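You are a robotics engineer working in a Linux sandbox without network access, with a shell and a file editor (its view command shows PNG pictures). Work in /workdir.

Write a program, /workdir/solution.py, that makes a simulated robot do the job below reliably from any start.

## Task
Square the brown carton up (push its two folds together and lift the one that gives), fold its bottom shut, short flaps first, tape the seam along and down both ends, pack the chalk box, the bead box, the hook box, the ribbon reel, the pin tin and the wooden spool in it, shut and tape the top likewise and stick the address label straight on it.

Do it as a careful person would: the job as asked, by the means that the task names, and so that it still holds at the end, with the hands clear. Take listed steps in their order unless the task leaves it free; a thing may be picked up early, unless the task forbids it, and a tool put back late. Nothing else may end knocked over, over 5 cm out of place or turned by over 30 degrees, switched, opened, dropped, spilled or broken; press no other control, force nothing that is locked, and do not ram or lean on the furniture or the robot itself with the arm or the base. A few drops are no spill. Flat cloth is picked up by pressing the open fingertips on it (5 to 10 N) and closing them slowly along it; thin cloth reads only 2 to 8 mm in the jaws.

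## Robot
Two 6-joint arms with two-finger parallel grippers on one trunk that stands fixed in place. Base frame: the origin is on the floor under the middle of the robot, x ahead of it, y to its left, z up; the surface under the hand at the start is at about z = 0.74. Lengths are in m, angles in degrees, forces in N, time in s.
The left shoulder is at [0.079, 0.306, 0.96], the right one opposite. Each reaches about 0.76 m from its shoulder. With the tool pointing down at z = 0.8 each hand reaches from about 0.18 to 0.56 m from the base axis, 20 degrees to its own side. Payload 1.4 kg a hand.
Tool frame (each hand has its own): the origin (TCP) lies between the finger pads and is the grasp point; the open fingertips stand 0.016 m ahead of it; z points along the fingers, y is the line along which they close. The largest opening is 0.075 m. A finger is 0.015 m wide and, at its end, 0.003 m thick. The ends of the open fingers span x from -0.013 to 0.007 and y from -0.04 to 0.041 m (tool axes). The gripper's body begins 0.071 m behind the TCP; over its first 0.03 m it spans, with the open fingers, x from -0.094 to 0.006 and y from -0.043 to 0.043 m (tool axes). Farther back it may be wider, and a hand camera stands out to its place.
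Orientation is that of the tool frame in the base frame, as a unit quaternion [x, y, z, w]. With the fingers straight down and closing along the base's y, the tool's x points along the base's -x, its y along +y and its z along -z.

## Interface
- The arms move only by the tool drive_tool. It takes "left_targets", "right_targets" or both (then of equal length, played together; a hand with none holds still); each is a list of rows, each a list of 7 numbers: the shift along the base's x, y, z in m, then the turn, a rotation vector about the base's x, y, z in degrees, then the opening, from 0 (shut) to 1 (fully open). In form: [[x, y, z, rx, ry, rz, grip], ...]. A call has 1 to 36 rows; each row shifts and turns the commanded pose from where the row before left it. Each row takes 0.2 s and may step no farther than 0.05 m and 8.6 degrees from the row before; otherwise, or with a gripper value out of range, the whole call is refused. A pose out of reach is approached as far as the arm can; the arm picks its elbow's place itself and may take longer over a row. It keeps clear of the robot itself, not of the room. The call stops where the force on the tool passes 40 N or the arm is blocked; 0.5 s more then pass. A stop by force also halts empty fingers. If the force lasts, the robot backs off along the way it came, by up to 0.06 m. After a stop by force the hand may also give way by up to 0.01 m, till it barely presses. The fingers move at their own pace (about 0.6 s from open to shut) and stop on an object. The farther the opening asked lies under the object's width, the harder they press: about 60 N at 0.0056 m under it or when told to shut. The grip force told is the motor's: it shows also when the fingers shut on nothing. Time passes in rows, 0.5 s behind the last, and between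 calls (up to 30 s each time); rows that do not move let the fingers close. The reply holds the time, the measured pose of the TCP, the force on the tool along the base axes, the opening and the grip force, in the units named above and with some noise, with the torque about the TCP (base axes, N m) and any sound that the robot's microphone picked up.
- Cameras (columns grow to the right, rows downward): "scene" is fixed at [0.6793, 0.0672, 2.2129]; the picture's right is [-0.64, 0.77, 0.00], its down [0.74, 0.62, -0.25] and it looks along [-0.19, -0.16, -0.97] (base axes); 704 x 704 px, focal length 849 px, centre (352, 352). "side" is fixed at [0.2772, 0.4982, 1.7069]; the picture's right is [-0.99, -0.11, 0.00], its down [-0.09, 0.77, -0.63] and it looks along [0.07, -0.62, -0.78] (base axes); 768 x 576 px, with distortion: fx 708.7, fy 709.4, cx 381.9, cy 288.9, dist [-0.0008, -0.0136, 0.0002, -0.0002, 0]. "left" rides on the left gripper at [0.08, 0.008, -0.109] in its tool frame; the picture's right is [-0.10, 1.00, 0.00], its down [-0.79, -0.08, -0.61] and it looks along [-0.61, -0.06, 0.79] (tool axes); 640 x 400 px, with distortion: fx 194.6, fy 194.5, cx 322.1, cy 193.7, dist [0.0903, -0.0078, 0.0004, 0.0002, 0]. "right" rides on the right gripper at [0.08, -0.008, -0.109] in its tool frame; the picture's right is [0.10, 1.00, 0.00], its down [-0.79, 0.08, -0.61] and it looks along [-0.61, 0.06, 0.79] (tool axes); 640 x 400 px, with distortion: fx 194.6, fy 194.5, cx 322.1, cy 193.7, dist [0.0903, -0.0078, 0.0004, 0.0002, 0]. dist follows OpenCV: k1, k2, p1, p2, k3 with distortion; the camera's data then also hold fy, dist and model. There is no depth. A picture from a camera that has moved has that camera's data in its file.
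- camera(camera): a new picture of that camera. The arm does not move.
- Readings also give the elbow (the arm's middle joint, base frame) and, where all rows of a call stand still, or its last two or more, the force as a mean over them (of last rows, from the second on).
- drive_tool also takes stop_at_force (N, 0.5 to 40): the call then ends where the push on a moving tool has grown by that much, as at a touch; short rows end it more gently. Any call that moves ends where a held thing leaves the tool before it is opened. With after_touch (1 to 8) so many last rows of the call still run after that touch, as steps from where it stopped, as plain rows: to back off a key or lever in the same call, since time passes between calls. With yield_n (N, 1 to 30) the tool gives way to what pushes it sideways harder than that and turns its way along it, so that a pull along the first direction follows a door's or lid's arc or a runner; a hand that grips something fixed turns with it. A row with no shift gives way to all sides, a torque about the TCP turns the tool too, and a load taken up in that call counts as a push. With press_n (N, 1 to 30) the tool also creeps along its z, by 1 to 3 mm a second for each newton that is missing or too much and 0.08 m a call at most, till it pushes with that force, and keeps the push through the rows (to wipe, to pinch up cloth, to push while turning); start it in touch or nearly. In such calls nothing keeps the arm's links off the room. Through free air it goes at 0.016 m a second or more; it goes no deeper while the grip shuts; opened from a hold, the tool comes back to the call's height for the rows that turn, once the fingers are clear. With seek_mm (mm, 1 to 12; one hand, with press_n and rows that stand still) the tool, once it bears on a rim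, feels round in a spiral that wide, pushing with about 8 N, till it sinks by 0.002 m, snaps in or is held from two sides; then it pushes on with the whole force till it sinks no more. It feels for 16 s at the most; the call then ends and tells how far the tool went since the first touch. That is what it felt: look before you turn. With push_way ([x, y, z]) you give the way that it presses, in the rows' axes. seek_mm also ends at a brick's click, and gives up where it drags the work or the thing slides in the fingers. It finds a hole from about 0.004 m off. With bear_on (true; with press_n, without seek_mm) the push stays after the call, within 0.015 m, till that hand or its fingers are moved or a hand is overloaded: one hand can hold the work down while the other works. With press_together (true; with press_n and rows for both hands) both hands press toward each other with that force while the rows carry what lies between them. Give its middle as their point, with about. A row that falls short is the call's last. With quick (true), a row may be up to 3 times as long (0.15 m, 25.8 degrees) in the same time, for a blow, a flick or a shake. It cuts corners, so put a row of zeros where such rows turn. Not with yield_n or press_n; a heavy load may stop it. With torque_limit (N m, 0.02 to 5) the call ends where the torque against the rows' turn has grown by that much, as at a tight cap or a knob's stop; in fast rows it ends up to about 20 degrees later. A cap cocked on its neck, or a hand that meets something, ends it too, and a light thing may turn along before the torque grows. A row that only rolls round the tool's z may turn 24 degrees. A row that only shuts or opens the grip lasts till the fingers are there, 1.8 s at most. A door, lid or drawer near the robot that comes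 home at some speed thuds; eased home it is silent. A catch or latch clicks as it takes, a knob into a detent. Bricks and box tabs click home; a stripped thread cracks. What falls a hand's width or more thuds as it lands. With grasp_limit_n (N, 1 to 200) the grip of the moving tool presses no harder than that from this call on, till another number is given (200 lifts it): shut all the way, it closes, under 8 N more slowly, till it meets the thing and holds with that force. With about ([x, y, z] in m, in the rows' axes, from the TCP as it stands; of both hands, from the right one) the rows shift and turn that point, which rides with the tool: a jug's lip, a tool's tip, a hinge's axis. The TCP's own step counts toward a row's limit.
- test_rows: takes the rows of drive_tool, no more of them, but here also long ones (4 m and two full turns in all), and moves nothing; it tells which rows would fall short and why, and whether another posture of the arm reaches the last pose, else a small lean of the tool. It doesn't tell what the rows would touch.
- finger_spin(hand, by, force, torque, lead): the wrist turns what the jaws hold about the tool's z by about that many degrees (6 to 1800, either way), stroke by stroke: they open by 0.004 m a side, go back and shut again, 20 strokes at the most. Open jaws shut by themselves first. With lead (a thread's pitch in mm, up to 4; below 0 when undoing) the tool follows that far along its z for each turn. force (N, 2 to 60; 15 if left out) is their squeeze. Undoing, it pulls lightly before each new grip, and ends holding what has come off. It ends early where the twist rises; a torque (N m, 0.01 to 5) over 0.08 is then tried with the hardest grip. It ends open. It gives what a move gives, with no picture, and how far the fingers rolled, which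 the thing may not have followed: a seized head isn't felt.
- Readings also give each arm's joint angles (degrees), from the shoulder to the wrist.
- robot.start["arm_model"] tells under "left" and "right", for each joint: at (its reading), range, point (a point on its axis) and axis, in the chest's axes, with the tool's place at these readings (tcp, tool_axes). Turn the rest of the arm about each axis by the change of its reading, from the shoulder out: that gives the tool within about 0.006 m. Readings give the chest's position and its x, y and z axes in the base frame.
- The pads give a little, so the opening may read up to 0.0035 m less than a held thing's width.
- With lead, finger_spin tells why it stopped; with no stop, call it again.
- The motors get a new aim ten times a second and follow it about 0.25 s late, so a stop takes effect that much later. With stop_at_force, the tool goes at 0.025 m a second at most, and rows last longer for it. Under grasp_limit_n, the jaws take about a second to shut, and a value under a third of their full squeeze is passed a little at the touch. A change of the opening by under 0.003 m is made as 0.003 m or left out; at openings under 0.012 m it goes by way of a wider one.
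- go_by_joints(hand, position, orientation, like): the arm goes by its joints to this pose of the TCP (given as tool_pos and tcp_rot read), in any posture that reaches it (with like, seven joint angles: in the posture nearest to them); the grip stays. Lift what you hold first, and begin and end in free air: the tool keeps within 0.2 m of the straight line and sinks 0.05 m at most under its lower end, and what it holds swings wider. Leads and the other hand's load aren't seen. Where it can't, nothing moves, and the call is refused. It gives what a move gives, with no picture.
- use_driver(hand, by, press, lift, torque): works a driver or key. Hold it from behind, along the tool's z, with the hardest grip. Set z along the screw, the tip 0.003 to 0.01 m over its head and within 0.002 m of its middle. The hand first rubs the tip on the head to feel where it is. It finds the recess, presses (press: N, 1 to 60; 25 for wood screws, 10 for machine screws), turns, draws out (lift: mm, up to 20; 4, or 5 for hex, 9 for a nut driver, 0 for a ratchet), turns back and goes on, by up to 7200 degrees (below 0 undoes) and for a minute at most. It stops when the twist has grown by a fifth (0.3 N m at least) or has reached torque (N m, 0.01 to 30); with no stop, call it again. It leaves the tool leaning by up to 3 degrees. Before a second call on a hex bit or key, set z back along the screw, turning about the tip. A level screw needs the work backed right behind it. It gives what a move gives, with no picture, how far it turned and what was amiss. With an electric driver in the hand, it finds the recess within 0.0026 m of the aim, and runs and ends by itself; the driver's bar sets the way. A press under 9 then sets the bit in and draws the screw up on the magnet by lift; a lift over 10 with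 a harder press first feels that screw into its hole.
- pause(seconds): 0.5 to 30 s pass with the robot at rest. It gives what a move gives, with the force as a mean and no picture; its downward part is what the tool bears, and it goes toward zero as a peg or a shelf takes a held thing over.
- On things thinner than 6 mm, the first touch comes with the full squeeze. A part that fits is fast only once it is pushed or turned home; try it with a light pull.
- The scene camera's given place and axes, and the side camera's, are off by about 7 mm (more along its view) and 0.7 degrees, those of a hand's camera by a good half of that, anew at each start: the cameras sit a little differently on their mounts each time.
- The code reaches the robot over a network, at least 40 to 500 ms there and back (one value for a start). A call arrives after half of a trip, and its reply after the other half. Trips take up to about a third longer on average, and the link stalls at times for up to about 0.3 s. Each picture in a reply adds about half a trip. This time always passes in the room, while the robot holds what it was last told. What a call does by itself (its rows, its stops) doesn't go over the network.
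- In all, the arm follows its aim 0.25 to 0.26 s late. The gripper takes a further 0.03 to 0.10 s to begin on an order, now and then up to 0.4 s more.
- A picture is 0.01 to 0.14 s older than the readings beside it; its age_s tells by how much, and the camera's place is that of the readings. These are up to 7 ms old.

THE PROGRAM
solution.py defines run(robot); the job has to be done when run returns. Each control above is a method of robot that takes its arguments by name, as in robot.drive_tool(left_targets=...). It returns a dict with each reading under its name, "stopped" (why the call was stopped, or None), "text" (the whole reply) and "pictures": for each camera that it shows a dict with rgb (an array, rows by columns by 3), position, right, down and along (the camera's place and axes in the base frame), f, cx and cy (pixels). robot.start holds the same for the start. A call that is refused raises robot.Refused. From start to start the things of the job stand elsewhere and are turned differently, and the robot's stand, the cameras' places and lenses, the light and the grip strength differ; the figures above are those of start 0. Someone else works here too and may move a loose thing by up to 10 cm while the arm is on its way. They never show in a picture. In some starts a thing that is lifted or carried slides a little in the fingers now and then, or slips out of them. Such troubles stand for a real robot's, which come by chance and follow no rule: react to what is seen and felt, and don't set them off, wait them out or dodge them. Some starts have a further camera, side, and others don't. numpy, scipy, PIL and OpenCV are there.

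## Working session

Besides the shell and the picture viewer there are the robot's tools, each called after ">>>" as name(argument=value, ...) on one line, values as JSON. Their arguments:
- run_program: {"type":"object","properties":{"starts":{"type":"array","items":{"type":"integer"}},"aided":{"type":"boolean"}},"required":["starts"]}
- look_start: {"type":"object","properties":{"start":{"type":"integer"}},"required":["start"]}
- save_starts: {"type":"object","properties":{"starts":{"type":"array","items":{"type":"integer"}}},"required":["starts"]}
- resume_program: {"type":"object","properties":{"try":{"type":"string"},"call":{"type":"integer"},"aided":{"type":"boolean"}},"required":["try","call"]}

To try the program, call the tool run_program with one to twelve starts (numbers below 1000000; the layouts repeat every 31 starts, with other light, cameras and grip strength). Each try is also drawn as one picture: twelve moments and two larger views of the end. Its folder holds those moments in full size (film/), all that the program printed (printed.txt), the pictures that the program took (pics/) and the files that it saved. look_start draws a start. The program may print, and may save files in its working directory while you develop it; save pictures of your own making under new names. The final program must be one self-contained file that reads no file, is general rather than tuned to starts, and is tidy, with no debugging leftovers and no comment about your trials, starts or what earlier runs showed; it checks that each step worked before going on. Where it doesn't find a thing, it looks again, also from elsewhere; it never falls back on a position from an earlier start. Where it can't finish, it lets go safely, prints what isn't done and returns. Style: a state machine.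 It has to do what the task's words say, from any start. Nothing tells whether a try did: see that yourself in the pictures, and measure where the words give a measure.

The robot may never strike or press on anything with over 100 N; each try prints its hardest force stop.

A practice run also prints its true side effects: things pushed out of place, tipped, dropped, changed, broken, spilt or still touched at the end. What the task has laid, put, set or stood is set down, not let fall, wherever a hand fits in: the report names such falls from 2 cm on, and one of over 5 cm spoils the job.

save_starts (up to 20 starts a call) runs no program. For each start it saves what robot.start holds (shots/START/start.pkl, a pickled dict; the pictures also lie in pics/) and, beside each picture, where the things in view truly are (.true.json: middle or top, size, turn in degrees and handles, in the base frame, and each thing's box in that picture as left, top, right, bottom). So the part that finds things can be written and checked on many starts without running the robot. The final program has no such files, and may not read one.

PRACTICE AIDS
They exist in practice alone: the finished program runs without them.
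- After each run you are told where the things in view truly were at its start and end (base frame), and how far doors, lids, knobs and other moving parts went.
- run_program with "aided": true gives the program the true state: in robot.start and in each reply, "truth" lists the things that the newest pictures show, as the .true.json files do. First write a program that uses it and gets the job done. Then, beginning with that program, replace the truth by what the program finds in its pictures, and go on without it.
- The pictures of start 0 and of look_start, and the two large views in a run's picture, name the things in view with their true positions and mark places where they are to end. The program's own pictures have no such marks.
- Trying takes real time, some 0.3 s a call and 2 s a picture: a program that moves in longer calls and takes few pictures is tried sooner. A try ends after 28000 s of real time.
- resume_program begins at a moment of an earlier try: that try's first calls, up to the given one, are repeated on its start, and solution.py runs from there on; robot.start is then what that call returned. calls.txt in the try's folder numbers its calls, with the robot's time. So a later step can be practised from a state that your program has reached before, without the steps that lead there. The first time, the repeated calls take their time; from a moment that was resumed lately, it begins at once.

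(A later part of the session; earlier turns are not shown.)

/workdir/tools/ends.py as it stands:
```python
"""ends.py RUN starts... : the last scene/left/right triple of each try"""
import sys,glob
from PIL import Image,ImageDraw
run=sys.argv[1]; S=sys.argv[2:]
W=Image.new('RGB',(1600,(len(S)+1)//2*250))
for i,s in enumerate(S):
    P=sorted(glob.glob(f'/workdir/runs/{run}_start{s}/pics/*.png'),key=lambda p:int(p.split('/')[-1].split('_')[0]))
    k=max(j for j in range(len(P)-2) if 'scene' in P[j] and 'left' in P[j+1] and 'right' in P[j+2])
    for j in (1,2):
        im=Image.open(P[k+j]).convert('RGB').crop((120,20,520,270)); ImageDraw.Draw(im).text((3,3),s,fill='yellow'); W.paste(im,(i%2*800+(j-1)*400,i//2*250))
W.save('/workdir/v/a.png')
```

```bash
cd /workdir && sed -n 2730,3429p solution.py | head -c 29000
```

```text
        arms.line(hand, astride(C, k, option, 0.052, DEPTH), step=0.008, opening=0.062)
        for opening in (0.046, 0.034, 0.022, 0.013):
            arms.play({hand: [astride(C, k, option, opening, DEPTH)] * 2}, {hand: opening})
        arms.line(hand, astride(C, k, option, 0.048, 0.02), step=0.012, opening=0.06)
        arms.line(hand, astride(C, k, option, 0.048, -0.05), step=0.01)
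        self.carton = C.but(**{k: 91})


# ---------------------------------------------------------------- working with the tape gun

ROLL_FORCE, CLEAR = 6.5, END + ROLLER_RADIUS
# After so many failed takes in a row, the gun counts as one that cannot be taken where it lies.
FUMBLES = 3
# The tries at making the tape stick to the first and to the last end wall: a step across the seam, and a force.
END_PRESSES = {1: [(0, 6.5), (0, 9), (0, 11.5), (0.009, 10), (-0.018, 10), (0.009, 11.5)],
               -1: [(0, 7), (0, 9), (0.009, 9), (-0.018, 9), (0.009, 9)]}


class Taper(Folder):
    """The moves with the tape gun."""

    def lift_gun(self, hold):
        arms, width = self.arms, np.abs(hold[:3, 1]) @ GUN_PARTS[0][1].half * 2
        opening = OPEN if 'tape gun' in self.fallen else width + 0.034
        self.fumbles += 1
        T = lying_gun(self.approach('right', 'tape gun', lambda seen: over_gun(seen, hold, self.around('tape gun'))[1], opening)) @ hold
        sunk = max(TABLE + 0.005 - apply(T, TIP)[2] + abs(T[2, 1]) * opening / 2, 0)
        arms.line('right', backed(T, 0.05), backed(T, min(1.4 * sunk, 0.025)), step=0.012)
        if sunk:
            # The lower finger of a hand that is rolled over gets past the table only with the jaws half shut.
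            arms.grip('right', width + 0.02)
            arms.line('right', T, step=0.004, opening=width + 0.012)
        if arms.lag('right') > 0.01:
            raise Trouble('the fingers do not get down beside the handle of the tape gun')
        arms.grip('right', 0, grasp_limit_n=200)
        if abs(arms.width('right') - width) > 0.006:
            raise Trouble('the fingers missed the handle of the tape gun')
        self.gun_place, self.fumbles = self.room.seen.pop('tape gun'), 0
        self.hold, arms.load['right'] = hold, gun_load(hold)
        arms.weight['right'] = GUN_WEIGHT, apply(inv(hold), GUN_MIDDLE)
        arms.shift('right', 0.05 * UP, step=0.008)

    def lay_gun(self, spot, *lean):
        arms, (leaning, resting) = self.arms, landing(spot, self.hold, *lean)
        self.go('right', shifted(leaning, 0.05 * UP), step=0.025)
        arms.line('right', shifted(leaning, 0.002 * UP), step=0.007)
        arms.weight['right'], arms.load['right'], self.hold = (0.0, TIP), NO_LOAD, None
        self.room.seen['tape gun'] = spot
        arms.line('right', leaning)
        if any(lean):
            arms.line('right', resting, step=0.004, opening=arms.width('right') + 0.01)
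        elif spot.kind == 'tape gun':
            self.fallen.discard(spot.kind)
        self.let_go('right', 0.046, 0.06)

    def move_gun(self, goal):
        """Takes the gun a step toward the goal. If it cannot be taken, the carton makes room or the gun is dragged."""
        seen, blocks = self.room.seen['tape gun'], self.around('tape gun')
        margin, step = plan_gun_move(seen, goal, self.room, blocks)
        if self.fumbles >= FUMBLES:
            margin, self.fumbles = 0, 1
        if margin > 0.5:
            self.lift_gun(step[0])
            self.lay_gun(*step[1:])
            if step[1] is goal:
                return
        elif away := clear_of_gun(self.carton, seen, self.room):
            self.fallen.add('tape gun')
            self.shift_carton(away)
        else:
            self.fallen.add('tape gun')
            self.drag(*self.required(plan_gun_drag(seen, goal, self.room, blocks), 'take the tape gun'), 8)
        self.park()
        self.note('tape gun')

    def roll(self, *spots, step=0.006):
        """Takes the roller through spots: along the seam, above the top, the gun's slope, and its push along and down.

        Returns where it has got to: along, across and above."""
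        C, path = self.carton, []
        for along, up, slope, push, down in spots:
            G = shifted(working_gun(C, along, up, slope), self.across * C.f)
            pushes = [(push * C.e - down * UP, apply(G, ROLLER))]
            path.append(loaded('right', G @ self.hold, pushes))
        self.arms.line('right', *path, step=step)
        G = self.arms.pose('right', pushes) @ inv(self.hold)
        return (apply(G, ROLLER) - C.top) @ C.T[:3, :3]

    def strips(self):
        """For each strip of tape since this was last asked, how often it was heard coming off the roll."""
        heard, self.arms.sounds = ''.join(self.arms.sounds), []
        return [part.count('rip') for part in heard.split('snap')]

    def hold_down(self, T, point, force):
        """Lowers the left hand to T and presses down there with a point of it. Returns how far above that stays."""
        pushes = [(-force * UP, apply(T, point))]
        self.arms.line('left', T, loaded('left', T, pushes), step=0.007)
        return (apply(self.arms.pose('left', pushes), point) - apply(T, point))[2]

    def roll_on_end(self, side, slope, heights):
        """Rolls over an end wall through some heights, once the tape is heard to stick. Returns the strips."""
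        for step, force in END_PRESSES[side]:
            self.across += step
            self.roll((side * CLEAR, heights[0], slope, -side * force, 0))
            if 'rip' in self.arms.sounds:
                break
        for up in heights[1:]:
            reached = self.roll((side * CLEAR, up, slope, -side * force, -side))[2]
            caught_on_edge = reached > max(up + 0.005, -0.014)
            far_enough = reached < (-0.044 if self.arms.sounds.count('rip') > 2 else -0.056)
            if side < 0 and caught_on_edge:
                self.roll((side * (CLEAR + 0.002), up, slope, 0, 0), (side * CLEAR, up, slope, -side * force, 0))
            elif side < 0 and far_enough:
                break
        return self.strips()

    def tape_seam(self):
        arms, C, blocks = self.arms, self.carton, self.room.blocks()
        paddle = self.required(plan_paddle(C, blocks), 'hold the flaps down')
        self.across = 0.005
        self.go('right', working_gun(C, 0.155, -0.055, 88) @ self.hold, step=0.025)
        arms.travel('left', shifted(paddle_pose(C, paddle), 0.085 * UP), self.around(), 0)
        C = self.unmoved(loose(0.004, 1.5, 1, 3, 4))
        above = self.hold_down(paddle_pose(C, paddle), PALM_SIDE, 22)
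        self.carton = C.but(L=90, R=90, N=88, F=88)
        C = self.locate(loose(0.006, 2, 1, 0, 4), (), ['left'])
        if above > 0.004 or min(C.flaps.values()) < 66:
            raise Trouble('the long flaps do not go down')
        steady = steady_pose(C, self.required(plan_steady(C, blocks), 'hold the carton'))
        self.strips()
        self.roll((CLEAR, -0.046, 88, 0, 0))
        first = self.roll_on_end(1, 88, (-0.046, -0.036, -0.024, -0.008))
        self.roll((CLEAR, -0.004, 88, -1, -1))
        self.across -= 0.0025
        for up in (0.02, 0.027):
            if self.roll((CLEAR, up - 0.004, 88, 0, -1), (0.112, up + 0.004, 88, 0, 0), (0.098, up, 88, 0, 0))[0] < 0.103:
                break
        raised = self.roll((0.096, 0.014, 88, 0, ROLL_FORCE))[2] - 0.0125
        self.hold = shifted(self.hold, (-0.7 * np.clip(raised, -0.006, 0.012), 0, 0))
        self.roll((0.05, 0.014, 88, -1, ROLL_FORCE))
        begun = self.strips()
        arms.line('left', paddle_pose(C, paddle), shifted(paddle_pose(C, paddle), 0.04 * UP), step=0.01)
        if first[-1] < 2 or len(begun) > 1 or not begun[0]:
            raise Trouble('the tape has not taken hold')
        arms.travel('left', shifted(steady, 0.035 * UP), self.around())
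        self.hold_down(shifted(steady, 0.004 * UP), TIP, 16)
        for along, slope in ((0, 78), (-0.04, 60), (-0.075, 52), (-0.104, 46)):
            self.roll((along, 0.014, slope, -1, ROLL_FORCE))
        top = self.strips()
        reached = self.roll((-0.106, 0.014, 45, -1, 0), (-CLEAR - 0.002, 0.014, 40, -1, 0), (-CLEAR - 0.002, -0.002, 38, 0, 1))[2]
        up = -0.002 + np.clip(-0.0195 - reached, -0.016, 0.004)
        self.roll((-CLEAR - 0.002, up, 38, 0, 1))
        last = self.roll_on_end(-1, 38, np.linspace(up - 0.001, -0.054, 6))
        self.roll((-CLEAR, -0.048, 38, 1, 1), (-CLEAR, -0.054, 42, 1, 1))
        for slope in range(46, 75, 4):
            if len(last) == 1 and 'snap' not in arms.sounds:
                self.roll((-CLEAR, -0.054, slope, 2, 1))
        self.roll((-0.15, -0.05, 60, 0, 0), (-0.16, 0.05, 65, 0, 0), step=0.012)
        self.roll((-0.02, 0.08, 70, 0, 0), step=0.02)
        arms.line('left', steady, shifted(steady, 0.045 * UP), step=0.01)
        if len(top) > 1 or top[0] < 4 or last[0] < 2:
            raise Trouble('the tape does not run along the whole seam and down both ends')


# ---------------------------------------------------------------- handling the items

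ITEM_FORCE, OVER_RIM = 15, 0.2


class Packer(Taper):
    """The moves that take an item, put it elsewhere on the table or set it into the carton."""

    def lift_item(self, name, take):
        arms, kind, (hand, yaw, _) = self.arms, self.room.seen[name].kind, take
        opening = min(OPEN, gape(kind, yaw))
        T = taking(self.approach(hand, name, lambda seen: over_item(taking(seen, take)), opening), take)
        arms.line(hand, blend(over_item(T), T, 0.45), step=0.012)
        arms.settle(hand, arms.cmd[hand])
        arms.shift(hand, 0.55 * (T - over_item(T))[:3, 3], step=0.008)
        if gap(arms.pose(hand), T)[0] < 0.011:
            arms.settle(hand, T, 0.0025)
        arms.grip(hand, 0, grasp_limit_n=ITEM_FORCE)
        if not girth(kind, yaw) - 0.006 < arms.width(hand) < opening - 0.004:
            arms.grip(hand, opening)
            arms.line(hand, over_item(T), step=0.012)
            raise Trouble('the fingers missed the ' + name)
        del self.room.seen[name]
        self.held, arms.load[hand] = (name, kind, take), np.array([[0, 0, 0.004, item_radius(name)]])
        arms.line(hand, shifted(T, 0.015 * UP), over_item(T), step=0.012)

    def still_held(self):
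        _, kind, (hand, yaw, _) = self.held
        return self.arms.width(hand) > girth(kind, yaw) - 0.009

    def release(self, hand, by):
        if not self.still_held():
            raise Trouble('the %s has left the fingers' % self.held[0])
        self.held, self.arms.load[hand] = None, NO_LOAD
        self.arms.play({hand: [self.arms.cmd[hand]]}, {hand: min(OPEN, self.arms.width(hand) + by)})

    def put_item(self, spot, T):
        (name, _, (hand, *_)), arms = self.held, self.arms
        self.go(hand, shifted(T, 0.05 * UP), step=0.028)
        arms.line(hand, shifted(T, 0.015 * UP), step=0.012)
        arms.play({hand: between(arms.cmd[hand], T, 0.004)}, stop_at_force=8)
        self.release(hand, 0.018)
        self.room.seen[name] = Sighting(spot.kind, vec(*spot.place[:2], TABLE + SIZES[spot.kind][2]), spot.yaw)
        arms.line(hand, over_item(T), step=0.015)

    def put_back(self):
        """Puts a held item on any free spot."""
        self.put_item(*self.required(plan_put(*self.held[1:], None, self.room, self.around()), 'put an item down'))

    def lower(self, hand, T, height):
        """Lowers a hand from a height over T till it is there or catches on something. Returns by how much it misses T."""
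        arms, over = self.arms, shifted(T, height * UP)
        arms.line(hand, over, step=0.01)
        if gap(arms.pose(hand), over)[0] < 0.018:
            arms.settle(hand, over)
        start = arms.cmd[hand]
        for drop in np.linspace(0.35, 1, 4) * (height + 0.001):
            arms.play({hand: between(arms.cmd[hand], shifted(start, -drop * UP), 0.005)}, stop_at_force=8)
            if gap(arms.pose(hand), shifted(over, -drop * UP))[0] > 0.009:
                break
        return (arms.pose(hand) - T)[:3, 3]

    def set_inside(self, way_in):
        (name, _, (hand, *_)), arms, (slot, flip, lean, offset, tilt) = self.held, self.arms, way_in
        above = shifted(in_slot(self.carton, name, *way_in), (OVER_RIM - slot[2]) * UP)
        self.go(hand, above, step=0.028, via=shifted(arms.cmd[hand], (above - arms.cmd[hand])[2, 3] * UP))
        C = self.unmoved(loose(0.005, 2))
        T = in_slot(C, name, *way_in)
        entry = [shifted(T, past_flaps(C, T, arms.shape(hand)) + (up - slot[2]) * UP) for up in (OVER_RIM, 0.095)]
        arms.line(hand, *entry, step=0.01)
        for more in (2.5, -5, 0):
            miss = self.lower(hand, in_slot(C, name, slot, flip, lean, offset, tilt), max(0.06 - slot[2], 0.025))
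            short = miss[2]
            if short + 0.0003 * abs(tilt) < 0.0178 or not self.still_held():
                break
            # A wrist that catches on the far flap swings the fingers toward it.
            lean, tilt = (lean - 1, tilt + 3) if miss @ C.f > 0.006 else (lean + more, tilt)
        else:
            fits = short + slot[2] + ITEMS[name][2] < headroom(abs(slot[0]) + item_radius(name))
            if short > (0.04 if fits and len(self.bumps) > 1 else 0.019):
                if short < 0.06:
                    self.bumps.append(standing(slot, 0, (0.02, 0.02, short + slot[2])))
                arms.line(hand, *entry[::-1], step=0.012)
                raise Trouble('the hand does not get into the carton')
        self.release(hand, 0.012)
        self.packed[name] = slot_blocks(name, slot + max(short - 0.005, 0) * UP)
        arms.line(hand, shifted(arms.cmd[hand], (0.06 - slot[2]) * UP), *entry[::-1], step=0.012)

    def seek(self, name):
        """Looks for an item that has left the fingers: on the table and, if it left them near it, in the carton."""
        C, place, sightings = self.carton, self.room.seen[name].place, []
        away = distances(vec(*place[:2], C.middle[2])[None], [C.solid()])[0] if C.sealed and C.w[2] > 0.5 else 1.0
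        taken = [Block(shifted(b.T, 0.05 * b.T[:3, 2]), b.half + (0.1, 0.1, 0.055)) for b in C.blocks()[1::3]]
        taken += [standing(C.middle + rz(C.yaw) @ blocks[0].T[:3, 3], 0, (0.03, 0.03, 0.1)) for blocks in self.packed.values()]
        self.park()
        for view in itertools.chain(self.views_into_carton() if away < 0.07 else (), self.views_of(place, 0.3)):
            seen = self.sight(view, name, *self.region(name))
            sightings.append((seen.score, False, seen))
            if away < 0.07:
                seen = self.sight(view, name, C.middle, 0.12, 0, 180, vacancy(taken, C.blocks()), floor=FLOOR)
                sightings.append((seen.score + 0.1 * (away < -0.02), True, seen))
            score, inside, seen = max(sightings, key=lambda s: s[0])
            if score > 0.75:
                break
        if score < 0.53:
            raise Trouble('the %s was not found' % name)
        self.room.seen[name] = seen
        if inside:
            self.packed[name] = item_blocks(seen.kind, (seen.place - C.middle) @ C.T[:3, :3], seen.yaw - C.yaw)
            del self.room.seen[name]

    def views_into_carton(self):
        C = self.carton
        yield self.eyes.look('scene')
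        for along in (0.03, -0.03):
            poses = [looking(vec(*C.middle[:2], FLOOR) + along * C.e, C.yaw + az, 85, 0.36, roll) for az, roll in variants((90, 60, 120), (0, 45, -45, 90, -90))]
            margin, T = best(poses, lambda T: [comfort({'right': T}, OPEN, self.around())])
            if margin > 2:
                self.go('right', T, OPEN)
                yield self.eyes.look('right')
        self.park()


# ---------------------------------------------------------------- handling the label

class Labeller(Packer):
    """The moves that peel the label off its feeder and stick it on."""

    def peel(self):
        arms = self.arms
        hold = label_hold(*self.required(plan_label(self.room.seen['label'], self.carton, self.room.blocks('label')), 'take the label'))
        self.park(['right'])
        T = on_feeder(self.approach('left', 'label', lambda seen: over_label(on_feeder(seen) @ hold), 0.035)) @ hold
        ahead = unit(T[:3, 2] * (1, 1, 0))
        arms.line('left', shifted(T, -0.035 * ahead), step=0.012)
        arms.settle('left', arms.cmd['left'])
        arms.shift('left', 0.035 * ahead, step=0.008)
        self.label, arms.load['left'] = hold, np.array([[*apply(inv(hold), (0.01, 0, -0.025)), 0.045]])
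        self.room.seen['feeder'] = self.room.seen.pop('label')
        struck_feeder = arms.play({'left': [arms.cmd['left']]}, {'left': 0}, grasp_limit_n=60)
        if struck_feeder:
            arms.grip('left', 0)
        for _ in range(4):
            arms.shift('left', 0.0175 * UP + 0.0035 * ahead, step=0.005)
        arms.shift('left', 0.05 * UP)

    def views_of_label(self, place):
        yield self.eyes.look('scene', True)
        for skip in (0, 25, 50):
            if self.eyes.watch('right', place, 0.08, self.around(), skip, distances=(0.24, 0.3)):
                yield self.eyes.look('right', True)

    def show_label(self):
        """Holds the label over the carton and returns the hand's pose on it as it is seen there."""
        C, sight = self.carton, self.eyes.scene_eye - self.carton.top
        L = frame(C.top + 0.046 * sight / sight[2] + 0.04 * UP + 0.008 * C.e, rz(C.yaw))
        self.park(['right'])
        self.go('left', L @ self.label, step=0.02)
        for view in self.views_of_label(L[:3, 3] - 0.035 * UP):
            score, slide = search_hanging(view, between_pads(L, self.label))
            if score > 0.62:
                return inv(slide) @ self.label if abs(azimuth(slide[:3, 0])) > 2.2 else shifted(self.label, -0.5 * slide[:3, 3])
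        self.label, self.arms.load['left'] = None, NO_LOAD
        self.room.seen['label'] = self.room.seen.pop('feeder')
        raise Trouble('the label is not in the fingers')

    def lay_label(self):
        arms, hold = self.arms, self.show_label()
        C = self.unmoved(loose(0.005, 2))
        goal = label_place(C)
        T = goal @ hold
        R = self.required(plan_dab(C, T, self.room.blocks()), 'press the label on')
        arms.travel('right', dab(goal, R, (0.06, 0), 0.06), self.around(), 0)
        arms.line('left', shifted(T, 0.08 * UP + 0.012 * C.e), shifted(T, 0.055 * UP + 0.012 * C.e), step=0.005)
        self.labelled = True
        arms.line('left', shifted(T, 0.005 * UP), step=0.005)
        self.touch('right', dab(goal, R, (0.025, 0)), C.top[2])
        self.label, arms.load['left'] = None, NO_LOAD
        arms.grip('left', 0.012)
        arms.line('left', shifted(T, 0.008 * UP - 0.04 * C.e), shifted(T, 0.04 * UP - 0.07 * C.e), step=0.008)
        arms.line('right', dab(goal, R, (0.025, 0)), dab(goal, R, (0.025, 0), 0.05), step=0.012)

    def find_label(self):
        C = self.carton
        for view in self.views_of_label(label_place(C)[:3, 3]):
            seen = search(view, 'stuck label', label_place(C)[:3, 3], 0.05, C.yaw, 30, floor=C.top[2])
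            if seen.score > 0.65:
                return seen.T
        raise Trouble('the label is not to be seen on the carton')

    def dab_label(self):
        """Presses the label on all over. Returns by how much it is askew."""
        C = self.carton
        L, R = self.find_label(), self.required(plan_dab(C, None, self.room.blocks()), 'press the label on')
        spots = [(x, y) for x in (0.01, 0.03, 0.048, -0.01, -0.03, -0.048) for y in (0, -0.027, 0.027)]
        self.go('right', dab(L, R, spots[0], 0.04), 0)
        L = shifted(L, self.touch('right', dab(L, R, spots[0]), C.top[2])[0] * UP)
        for spot in spots:
            self.arms.line('right', *[dab(L, R, spot, *press) for press in ((0.008, 0), (0.003, 0), (0, 3), (0, 7), (0, 7))])
            self.arms.line('right', dab(L, R, spot, 0.002), dab(L, R, spot, 0.008))
        self.arms.shift('right', 0.04 * UP)
        return wrap(azimuth(L[:3, 0]) - C.yaw)


# ---------------------------------------------------------------- the state machine

PATIENCE = 26


def report(*steps):
    undone = [step for step, done in steps if not done]
    print('Not done: %s.' % ', '.join(undone) if undone else 'Done.')


class Job(Labeller):
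    """Each state does one step, checks it and returns the next state. After trouble it is entered anew."""

    def __init__(self, robot):
        super().__init__(robot)
        self.troubles = (Trouble, robot.Refused)
        self.gun_home = self.way_in = None
        self.guesses, self.seams, self.slips = [], 0, 0
        self.pushes = itertools.cycle((0.01, 0.013, 0.016))
        self.labelled = False

    def survey(self):
        self.carton, self.room = None, Room()
        self.park()
        scene = self.eyes.look('scene')
        flat = self.find('flat carton', [scene])
        scene.spread = vec(0, 0, 0.015, 0, 0, 0) + 1e-6
        fit = Fit(lying_flat(flat.place, flat.yaw), loose(0.012, 3), [scene])
        self.carton, self.eyes.scene_move = fit.shape, fit.moves[0] @ self.eyes.scene_move
        self.eyes.place(scene)
        for name in ('rod block', 'sheet'):
            self.note(name, [scene])
            self.room.anchor()
        views = self.true_up(scene)
        for name in ('rod block', 'tape gun', 'sheet', 'label', *ITEMS):
            self.note(name, views[:1])
            self.room.anchor()
        self.gun_home = self.room.seen['tape gun']
        return self.clear_bench

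    def clear_bench(self):
        """Puts aside the items that lie where the carton will be worked on, or behind that place."""
        C = upright(*PACKING_SPOTS[0], True)
        for name in ITEMS:
            seen, blocks = self.room.seen[name], self.around(name)
            if distances(seen.place[None], [WORK_ZONE])[0] < 0:
                margin, take = plan_take(seen, blocks)
                blocks += C.blocks() + [WORK_ZONE]
                further, put = plan_put(seen.kind, take, plan_packing(C, name, {}, blocks)[1], self.room, blocks)
                if min(margin, further) > 0:
                    self.lift_item(name, take)
                    self.put_item(*put)
        return self.make_room

    def make_room(self):
        self.park()
        self.review()
        C, blocks = self.locate(loose(0.01, 3, 3), ()), self.room.blocks()
        margin = min(squaring_margins(C, self.room, blocks))
        if margin < 6:
            better, goal = squaring_place(C, self.room, blocks)
            gun = self.room.seen['tape gun']
            if min(better, plan_slide(C, goal, blocks)[0]) < 6 and gun_gap(gun, C.blocks()) < 50:
                further, aside = gun_aside(gun, C, self.room, self.around('tape gun'))
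                if further > 8:
                    self.move_gun(aside)
                    return self.make_room
            if better > margin + 3:
                self.slide_flat(goal)
                self.locate(loose(0.01, 4))
        return self.square

    def square(self):
        self.guesses = [self.carton.but(skew=a) for a in (2, 25, 50, 78)]
        self.open_up(next(self.pushes))
        if self.locate(loose(0.006, 2, 8, 3, 3)).skew < 55:
            raise Trouble('the carton has folded up again')
        return self.stand

    def spot(self, spots, margins, what, sealed=False):
        goal = self.required(best_place(spots, sealed or self.carton.sealed, margins, self.room, self.room.blocks()), what)
        return goal

    def placed(self, spots, margins, what, *without):
        """Whether the carton stands well for some work. If not, it is shifted."""
        if min(margins(self.carton, self.room.blocks(*without))) > self.least:
            return True
        self.shift_carton(self.spot(spots, margins, what))

    def stand(self):
        """Brings the carton, open end up and squared, to a place where it can be worked on."""
        C = self.carton
        self.review()
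        spots, margins = (PACKING_SPOTS, packing_margins) if C.sealed else (FOLDING_SPOTS, short_flap_margins)
        lying, askew = C.w[2] < 0.5, not C.sealed and abs(C.skew - 90) > 5.5 and min(C.flaps[k] for k in 'LR') < 14
        if not (lying or askew or min(margins(C, self.room.blocks())) < self.least + 0.5):
            return self.fetch if C.sealed else self.fold_short

        def all_margins(goal, blocks):
            yield plan_raising(C, before_shearing(goal), blocks)[0] + 5
            yield from margins(goal, blocks)

        if self.packed:
            self.shift_carton(self.spot(spots, margins, 'work'))
        elif (plan := best_place(spots, C.sealed, all_margins, self.room, self.room.blocks()))[0] < 0.5 and lying:
            self.carry(self.required(lying_place(C, self.spot(spots, margins, 'work'), self.room, self.room.blocks()), 'shift the carton'))
        else:
            self.guesses = [C, self.required(plan, 'stand the carton up')]
            self.raise_up(self.guesses[1])
        self.locate(loose(0.008, 3, 4, 3, 4))
        return self.stand

    def fold_short(self):
        for k in 'NF':
            if self.carton.flaps[k] > 3.5 and min(self.carton.flaps[s] for s in 'LR') < 12:
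                self.bend(k, -10)
                self.locate(loose(0.008, 3, 3, 2, 5))
        for k in 'RL':
            if self.carton.flaps[k] < 14:
                self.bend(k, BEND[k])
                if self.locate(loose(0.008, 3, 3, 8, 2)).flaps[k] < 14:
                    raise Trouble('a short flap has not bent')
        if min(self.carton.flaps[k] for k in 'LR') < 58:
            self.press_short_flaps()
            self.locate(loose(0.008, 3, 3, 8, 2))
        return self.crease_short

    def crease_short(self):
        for k in 'RLRLRL':
            if self.carton.flaps[k] < 86:
                self.squeeze(k)
                if min(self.carton.flaps[s] for s in 'LR') >= 86:
                    self.locate(loose(0.008, 3, 2, 6, 2))
        if min(self.carton.flaps[k] for k in 'LR') < 85:
            raise Trouble('the short flaps do not stay down')
        return self.fold_long

    def fold_long(self):
        self.review()
        goal = self.spot(SEALING_SPOTS, sealing_margins, 'tape the seam')
        for k in 'NF':
            if self.carton.flaps[k] < 28:
                if plan_bend(self.carton, k, BEND[k], self.room.blocks(), goal)[0] < self.least:
                    self.shift_carton(goal)
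                self.bend(k, BEND[k], goal)
                if self.locate(loose(0.01, 4, 1.5, 3, 8)).flaps[k] < 28:
                    raise Trouble('a long flap has not bent')
        return self.take_gun

    def take_gun(self):
        """Takes the gun for work, after placing the carton and the gun for that if need be."""
        in_the_way = 'tape gun' in self.fallen and min(taping_margins(self.carton, self.room.blocks('tape gun'))) < self.least
        awkward = min(gun_margins(self.room.seen['tape gun'], WORK_HOLD, self.around('tape gun'))) < LEAST_MARGIN
        if in_the_way or awkward or self.fumbles >= FUMBLES:
            self.move_gun(self.required(gun_rest(self.gun_home, self.room, self.around('tape gun')), 'turn the tape gun round'))
        elif self.placed(SEALING_SPOTS, taping_margins, 'tape the seam', 'tape gun'):
            self.lift_gun(WORK_HOLD)
            return self.tape
        return self.take_gun

    def tape(self):
        self.guesses = [self.carton, self.carton.but(**SHUT)]
        self.tape_seam()
        return self.check_tape

    def check_tape(self):
        self.guesses = [self.carton.but(**SHUT), self.carton.but(N=43, F=43)]
        self.rest_gun()
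        if min(self.locate(loose(0.008, 3, 1, 0, 6), HANDS, (), self.guesses).flaps.values()) < 66:
            return self.take_gun
        self.seams += 1
        near_home = gap(self.room.seen['tape gun'].T, self.gun_home.T)[0] < 0.2
        return self.turn_round if near_home and self.seams < 2 else self.return_gun

    def rest_gun(self):
        if self.hold is not None:
            margin, rest = gun_rest(self.gun_home, self.room, self.around())
            self.lay_gun(rest if min(margin, *gun_margins(rest, self.hold, self.around())) > 1 else self.gun_place)

    def turn_round(self):
        self.review()
        end = self.spot(PACKING_SPOTS, packing_margins, 'pack the carton', True)
        margins = functools.partial(swinging_margins, start=self.carton, end=end)
        return self.lay_on_side if self.placed(SWINGING_SPOTS, margins, 'turn the carton over') else self.turn_round

    def lay_on_side(self):
        self.guesses = [self.carton, turned_over(self.carton)]
        self.swing_over()
        if not self.locate(loose(0.015, 4, 1.5, 1, 2), HANDS, (), self.guesses).sealed:
            raise Trouble('the carton has not swung over')
        return self.stand

    def fetch(self):
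        """Takes the next item as it has to go into the carton, or first puts it where it can be taken so."""
        waiting = [name for name in ITEMS if name not i
```

View /workdir/runs/128_start187/film.png

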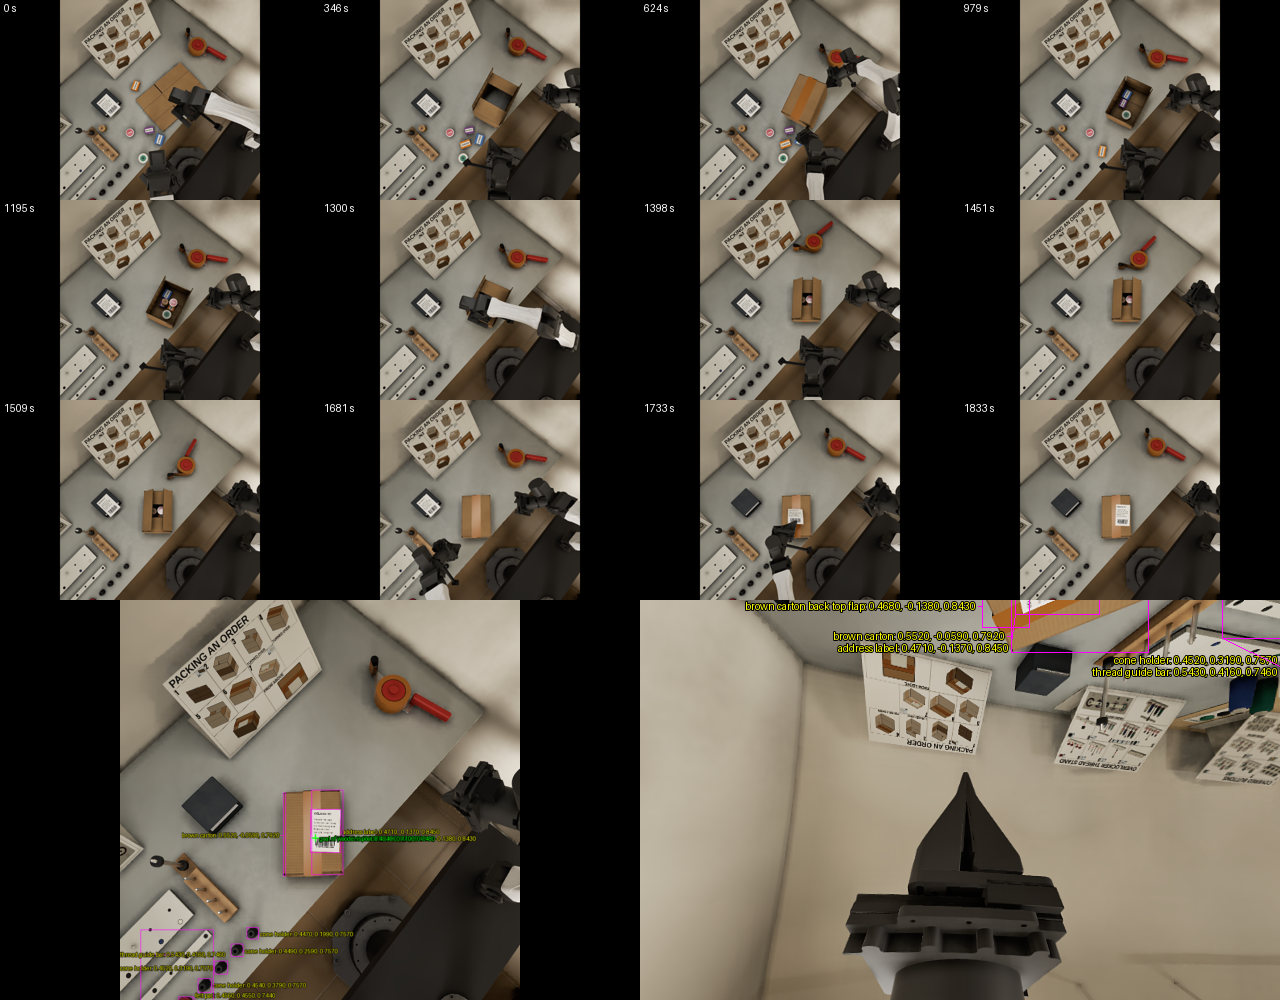

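```bash
cd /workdir && python3 tools/ends.py 128 185 186 187 188 189 190 191 192 193 194 195 196 && cp v/a.png v/ends128.png && python3 - <<'X'
from PIL import Image, ImageDraw
import glob
W=Image.new('RGB',(1600,1200))
for i,s in enumerate(range(185,197)):
    p=sorted(glob.glob(f'/workdir/runs/128_start{s}/film/*.png'))[-1]
    im=Image.open(p).convert('RGB'); 
    if i==0: print(im.size)
    im=im.resize((400,400),Image.LANCZOS); ImageDraw.Draw(im).text((3,3),str(s),fill='yellow'); W.paste(im,(i%4*400,i//4*400))
W.save('/workdir/v/scene128.png')
X
sed -n 1800,1850p solution.py; sed -n 3288,3429p solution.py
```

```text
(640, 400)
# ---------------------------------------------------------------- poses for the label; its x runs away from the held end

def on_feeder(seen):
    return frame(seen.place, rz(seen.yaw + 90))


def label_place(C):
    return frame(C.top - 0.031 * C.f, rz(C.yaw))


def label_hold(swing, dip, side):
    return frame(vec(-0.048, 0, 0.006) - 0.006 * heading(swing), axes(heading(swing, dip), side * UP))


def between_pads(L, hold):
    """The frame in which the held end of the label lies flat between the pads; L is the level one."""
    return L @ about(vec(LABEL_HELD, 0, 0), turn(cross(UP, hold[:3, 2]), -math.degrees(math.asin(hold[2, 2]))))


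def over_label(T):
    return shifted(backed(T, 0.04), 0.07 * UP)


def plan_label(seen, C, blocks):
    around = blocks + [C.solid()]

    def margins(option):
        take, lay = (L @ label_hold(*option) for L in (on_feeder(seen), label_place(C)))
        for T in (take, backed(take, 0.035), over_label(take), shifted(take, 0.12 * UP), shifted(lay, 0.04 * UP - 0.07 * C.e)):
            yield comfort({'left': T}, 0.035, around)
        yield comfort({'left': shifted(lay, 0.005 * UP)}, 0, around) + 5

    return best(variants((0, -12, 12, -24, 24, -36, 36), (17, 24, 30), (1, -1)), margins, 8)


def dab(L, R, spot, up=0.0, force=0.0):
    point = apply(L, (*spot, up))
    return loaded('right', tipped(point, R), [(-force * UP, point)])


def plan_dab(C, left, blocks):
    """How the right hand points while it presses the label on, with the left one at a pose or away."""
    def margins(R):
        for x in (0.06, -0.05 if left is None else 0.02):
            poses = {'right': tipped(apply(label_place(C), (x, 0, 0)), R)} | ({} if left is None else {'left': shifted(left, 0.012 * UP)})
            yield comfort(poses, 0, blocks + [C.solid()])

    return best((pointing(C.yaw + swing, dip) for swing, dip in variants((95, 110, 80), (62, 70, 54))), margins)


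# ---------------------------------------------------------------- places for the carton
        return self.stand

    def fetch(self):
        """Takes the next item as it has to go into the carton, or first puts it where it can be taken so."""
        waiting = [name for name in ITEMS if name not in self.packed]
        if not waiting:
            self.locate(loose(0.008, 3, 1, 2, 2))
            return self.fold_short
        relays = []
        for name in waiting:
            seen, blocks = self.room.seen[name], self.around(name)
            flat = alike(seen.kind, name)
            if flat:
                self.way_in, wanted = plan_packing(self.carton, name, self.packed | {'bumps': self.bumps}, blocks)
            else:
                wanted = functools.partial(plan_tipping, blocks=blocks)
            margin, take = wanted(seen)
            if margin > 4:
                if flat:
                    self.lift_item(name, take)
                    return self.stow
                further, put = plan_put(name, tipped_flat(name, take), None, self.room, blocks)
            else:
                margin, take = plan_take(seen, blocks)
                further, put = plan_put(seen.kind, take, wanted, self.room, blocks)
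            relays.append((min(margin + 3, further), (name, take, put)))
            if relays[-1][0] > 2.5:
                break
        name, take, put = self.required(max(relays, key=lambda r: r[0]), 'take an item')
        self.lift_item(name, take)
        self.put_item(*put)
        return self.fetch

    def stow(self):
        if self.held:
            self.set_inside(self.way_in)
        return self.fetch

    def gun_is_back(self, distance, angle):
        d, a = gap(*[lying_gun(seen) @ frame(GUN_MIDDLE) for seen in (self.room.seen['tape gun'], self.gun_home)])
        return d < distance and a < angle

    def return_gun(self):
        self.park()
        self.note('tape gun')
        if self.gun_is_back(0.02, 12):
            return self.leave_gun
        self.move_gun(self.gun_home)
        return self.return_gun

    def leave_gun(self):
        return self.turn_round if self.seams < 2 else self.stick_label

    def stick_label(self):
        if not self.labelled:
            if self.label is None:
                self.peel()
            self.lay_label()
        return self.smooth_label

    def smooth_label(self):
        self.locate(loose(0.006, 2))
        askew = self.dab_label()
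        self.park()
        report(('sticking the label on straight', abs(askew) < 5), ('putting the tape gun back', self.gun_is_back(0.05, 30)))

    def free_hands(self):
        """Lets go of the carton, notes what has left the fingers, takes both hands into the open and empties them."""
        arms = self.arms
        if self.labelled:
            self.label, arms.load['left'], arms.opening['left'] = None, NO_LOAD, max(arms.opening['left'], 0.012)
        for hand in HANDS:
            pinching = not len(arms.load[hand]) and arms.width(hand) > arms.opening[hand] + 0.0008
            arms.play({hand: [arms.pose(hand)] * 4}, {hand: min(OPEN, arms.width(hand) + 0.025)} if pinching else None)
        if self.hold is not None and arms.width('right') < 0.012:
            self.lose('tape gun', 'right')
        if self.held and not self.still_held():
            self.lose(self.held[0], self.held[2][0])
        for hand in HANDS:
            arms.withdraw(hand, self.around())
        if self.held:
            self.put_back()
        self.rest_gun()
        self.park([h for h in HANDS if not len(arms.load[h])])

    def lose(self, name, hand):
        """Notes that a thing has left a hand. Till it is seen again, it is taken to lie under it."""
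        self.hold = self.held = None
        self.arms.weight[hand], self.arms.load[hand] = (0.0, TIP), NO_LOAD
        self.room.seen[name] = Sighting(name, vec(*self.arms.tip(hand)[:2], TABLE + STENCILS[name].height), self.gun_home.yaw, 0.0)
        self.fallen.add(name)
        self.slips += 1

    def regroup(self, state):
        """Finds out how things stand after trouble, and returns the state to go on with."""
        self.free_hands()
        if state == self.survey:
            return state
        guesses = [C for C in dict.fromkeys((self.carton, *self.guesses)) if max(abs(C.w[2]), abs(C.f[2])) > 0.9999]
        C = self.locate(loose(0.012, 4, 1.5 if self.seams else 8, 8, 8), [h for h in HANDS if not len(self.arms.load[h])], (), guesses)
        for name in [name for name, seen in self.room.seen.items() if not seen.score]:
            (self.seek if name in ITEMS else self.note)(name)
        self.review()
        if C.w[2] < 0.5 and state != self.clear_bench:
            return self.stand if C.skew > 55 else self.make_room
        if state in (self.fold_short, self.crease_short, self.fetch) and max(C.flaps[k] for k in 'NF') < 10:
            return self.stand
        return self.take_gun if state == self.tape else state

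    def give_up(self):
        for step in (self.free_hands, self.park):
            try:
                step()
            except self.troubles as trouble:
                print('While letting go:', trouble)
        report(('shutting and taping the bottom', self.seams > 0), *[('packing the ' + name, name in self.packed) for name in ITEMS],
               ('shutting and taping the top', self.seams > 1), ('sticking the label on', self.labelled), ('tidying up', False))

    def run(self, state):
        """Goes from state to state. Gives up where one is entered too often, without the job getting on or a thing slipping."""
        efforts, upset, progress = collections.Counter(), False, None
        while state:
            if progress != (progress := (self.seams, len(self.packed), min(self.slips, 20))):
                efforts, self.least = collections.Counter(), LEAST_MARGIN
            efforts[state.__name__] += 3 if upset else 1
            if efforts[state.__name__] > PATIENCE:
                if state != self.return_gun:
                    return self.give_up()
                state, self.least = self.leave_gun, LEAST_MARGIN
            try:
                if upset:
                    state, upset = self.regroup(state), False
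                self.guesses = [self.carton]
                state = state()
            except self.troubles as trouble:
                print('Trouble in %s: %s' % (state.__name__, trouble))
                upset = True


def run(robot):
    job = Job(robot)
    job.run(job.survey)
```

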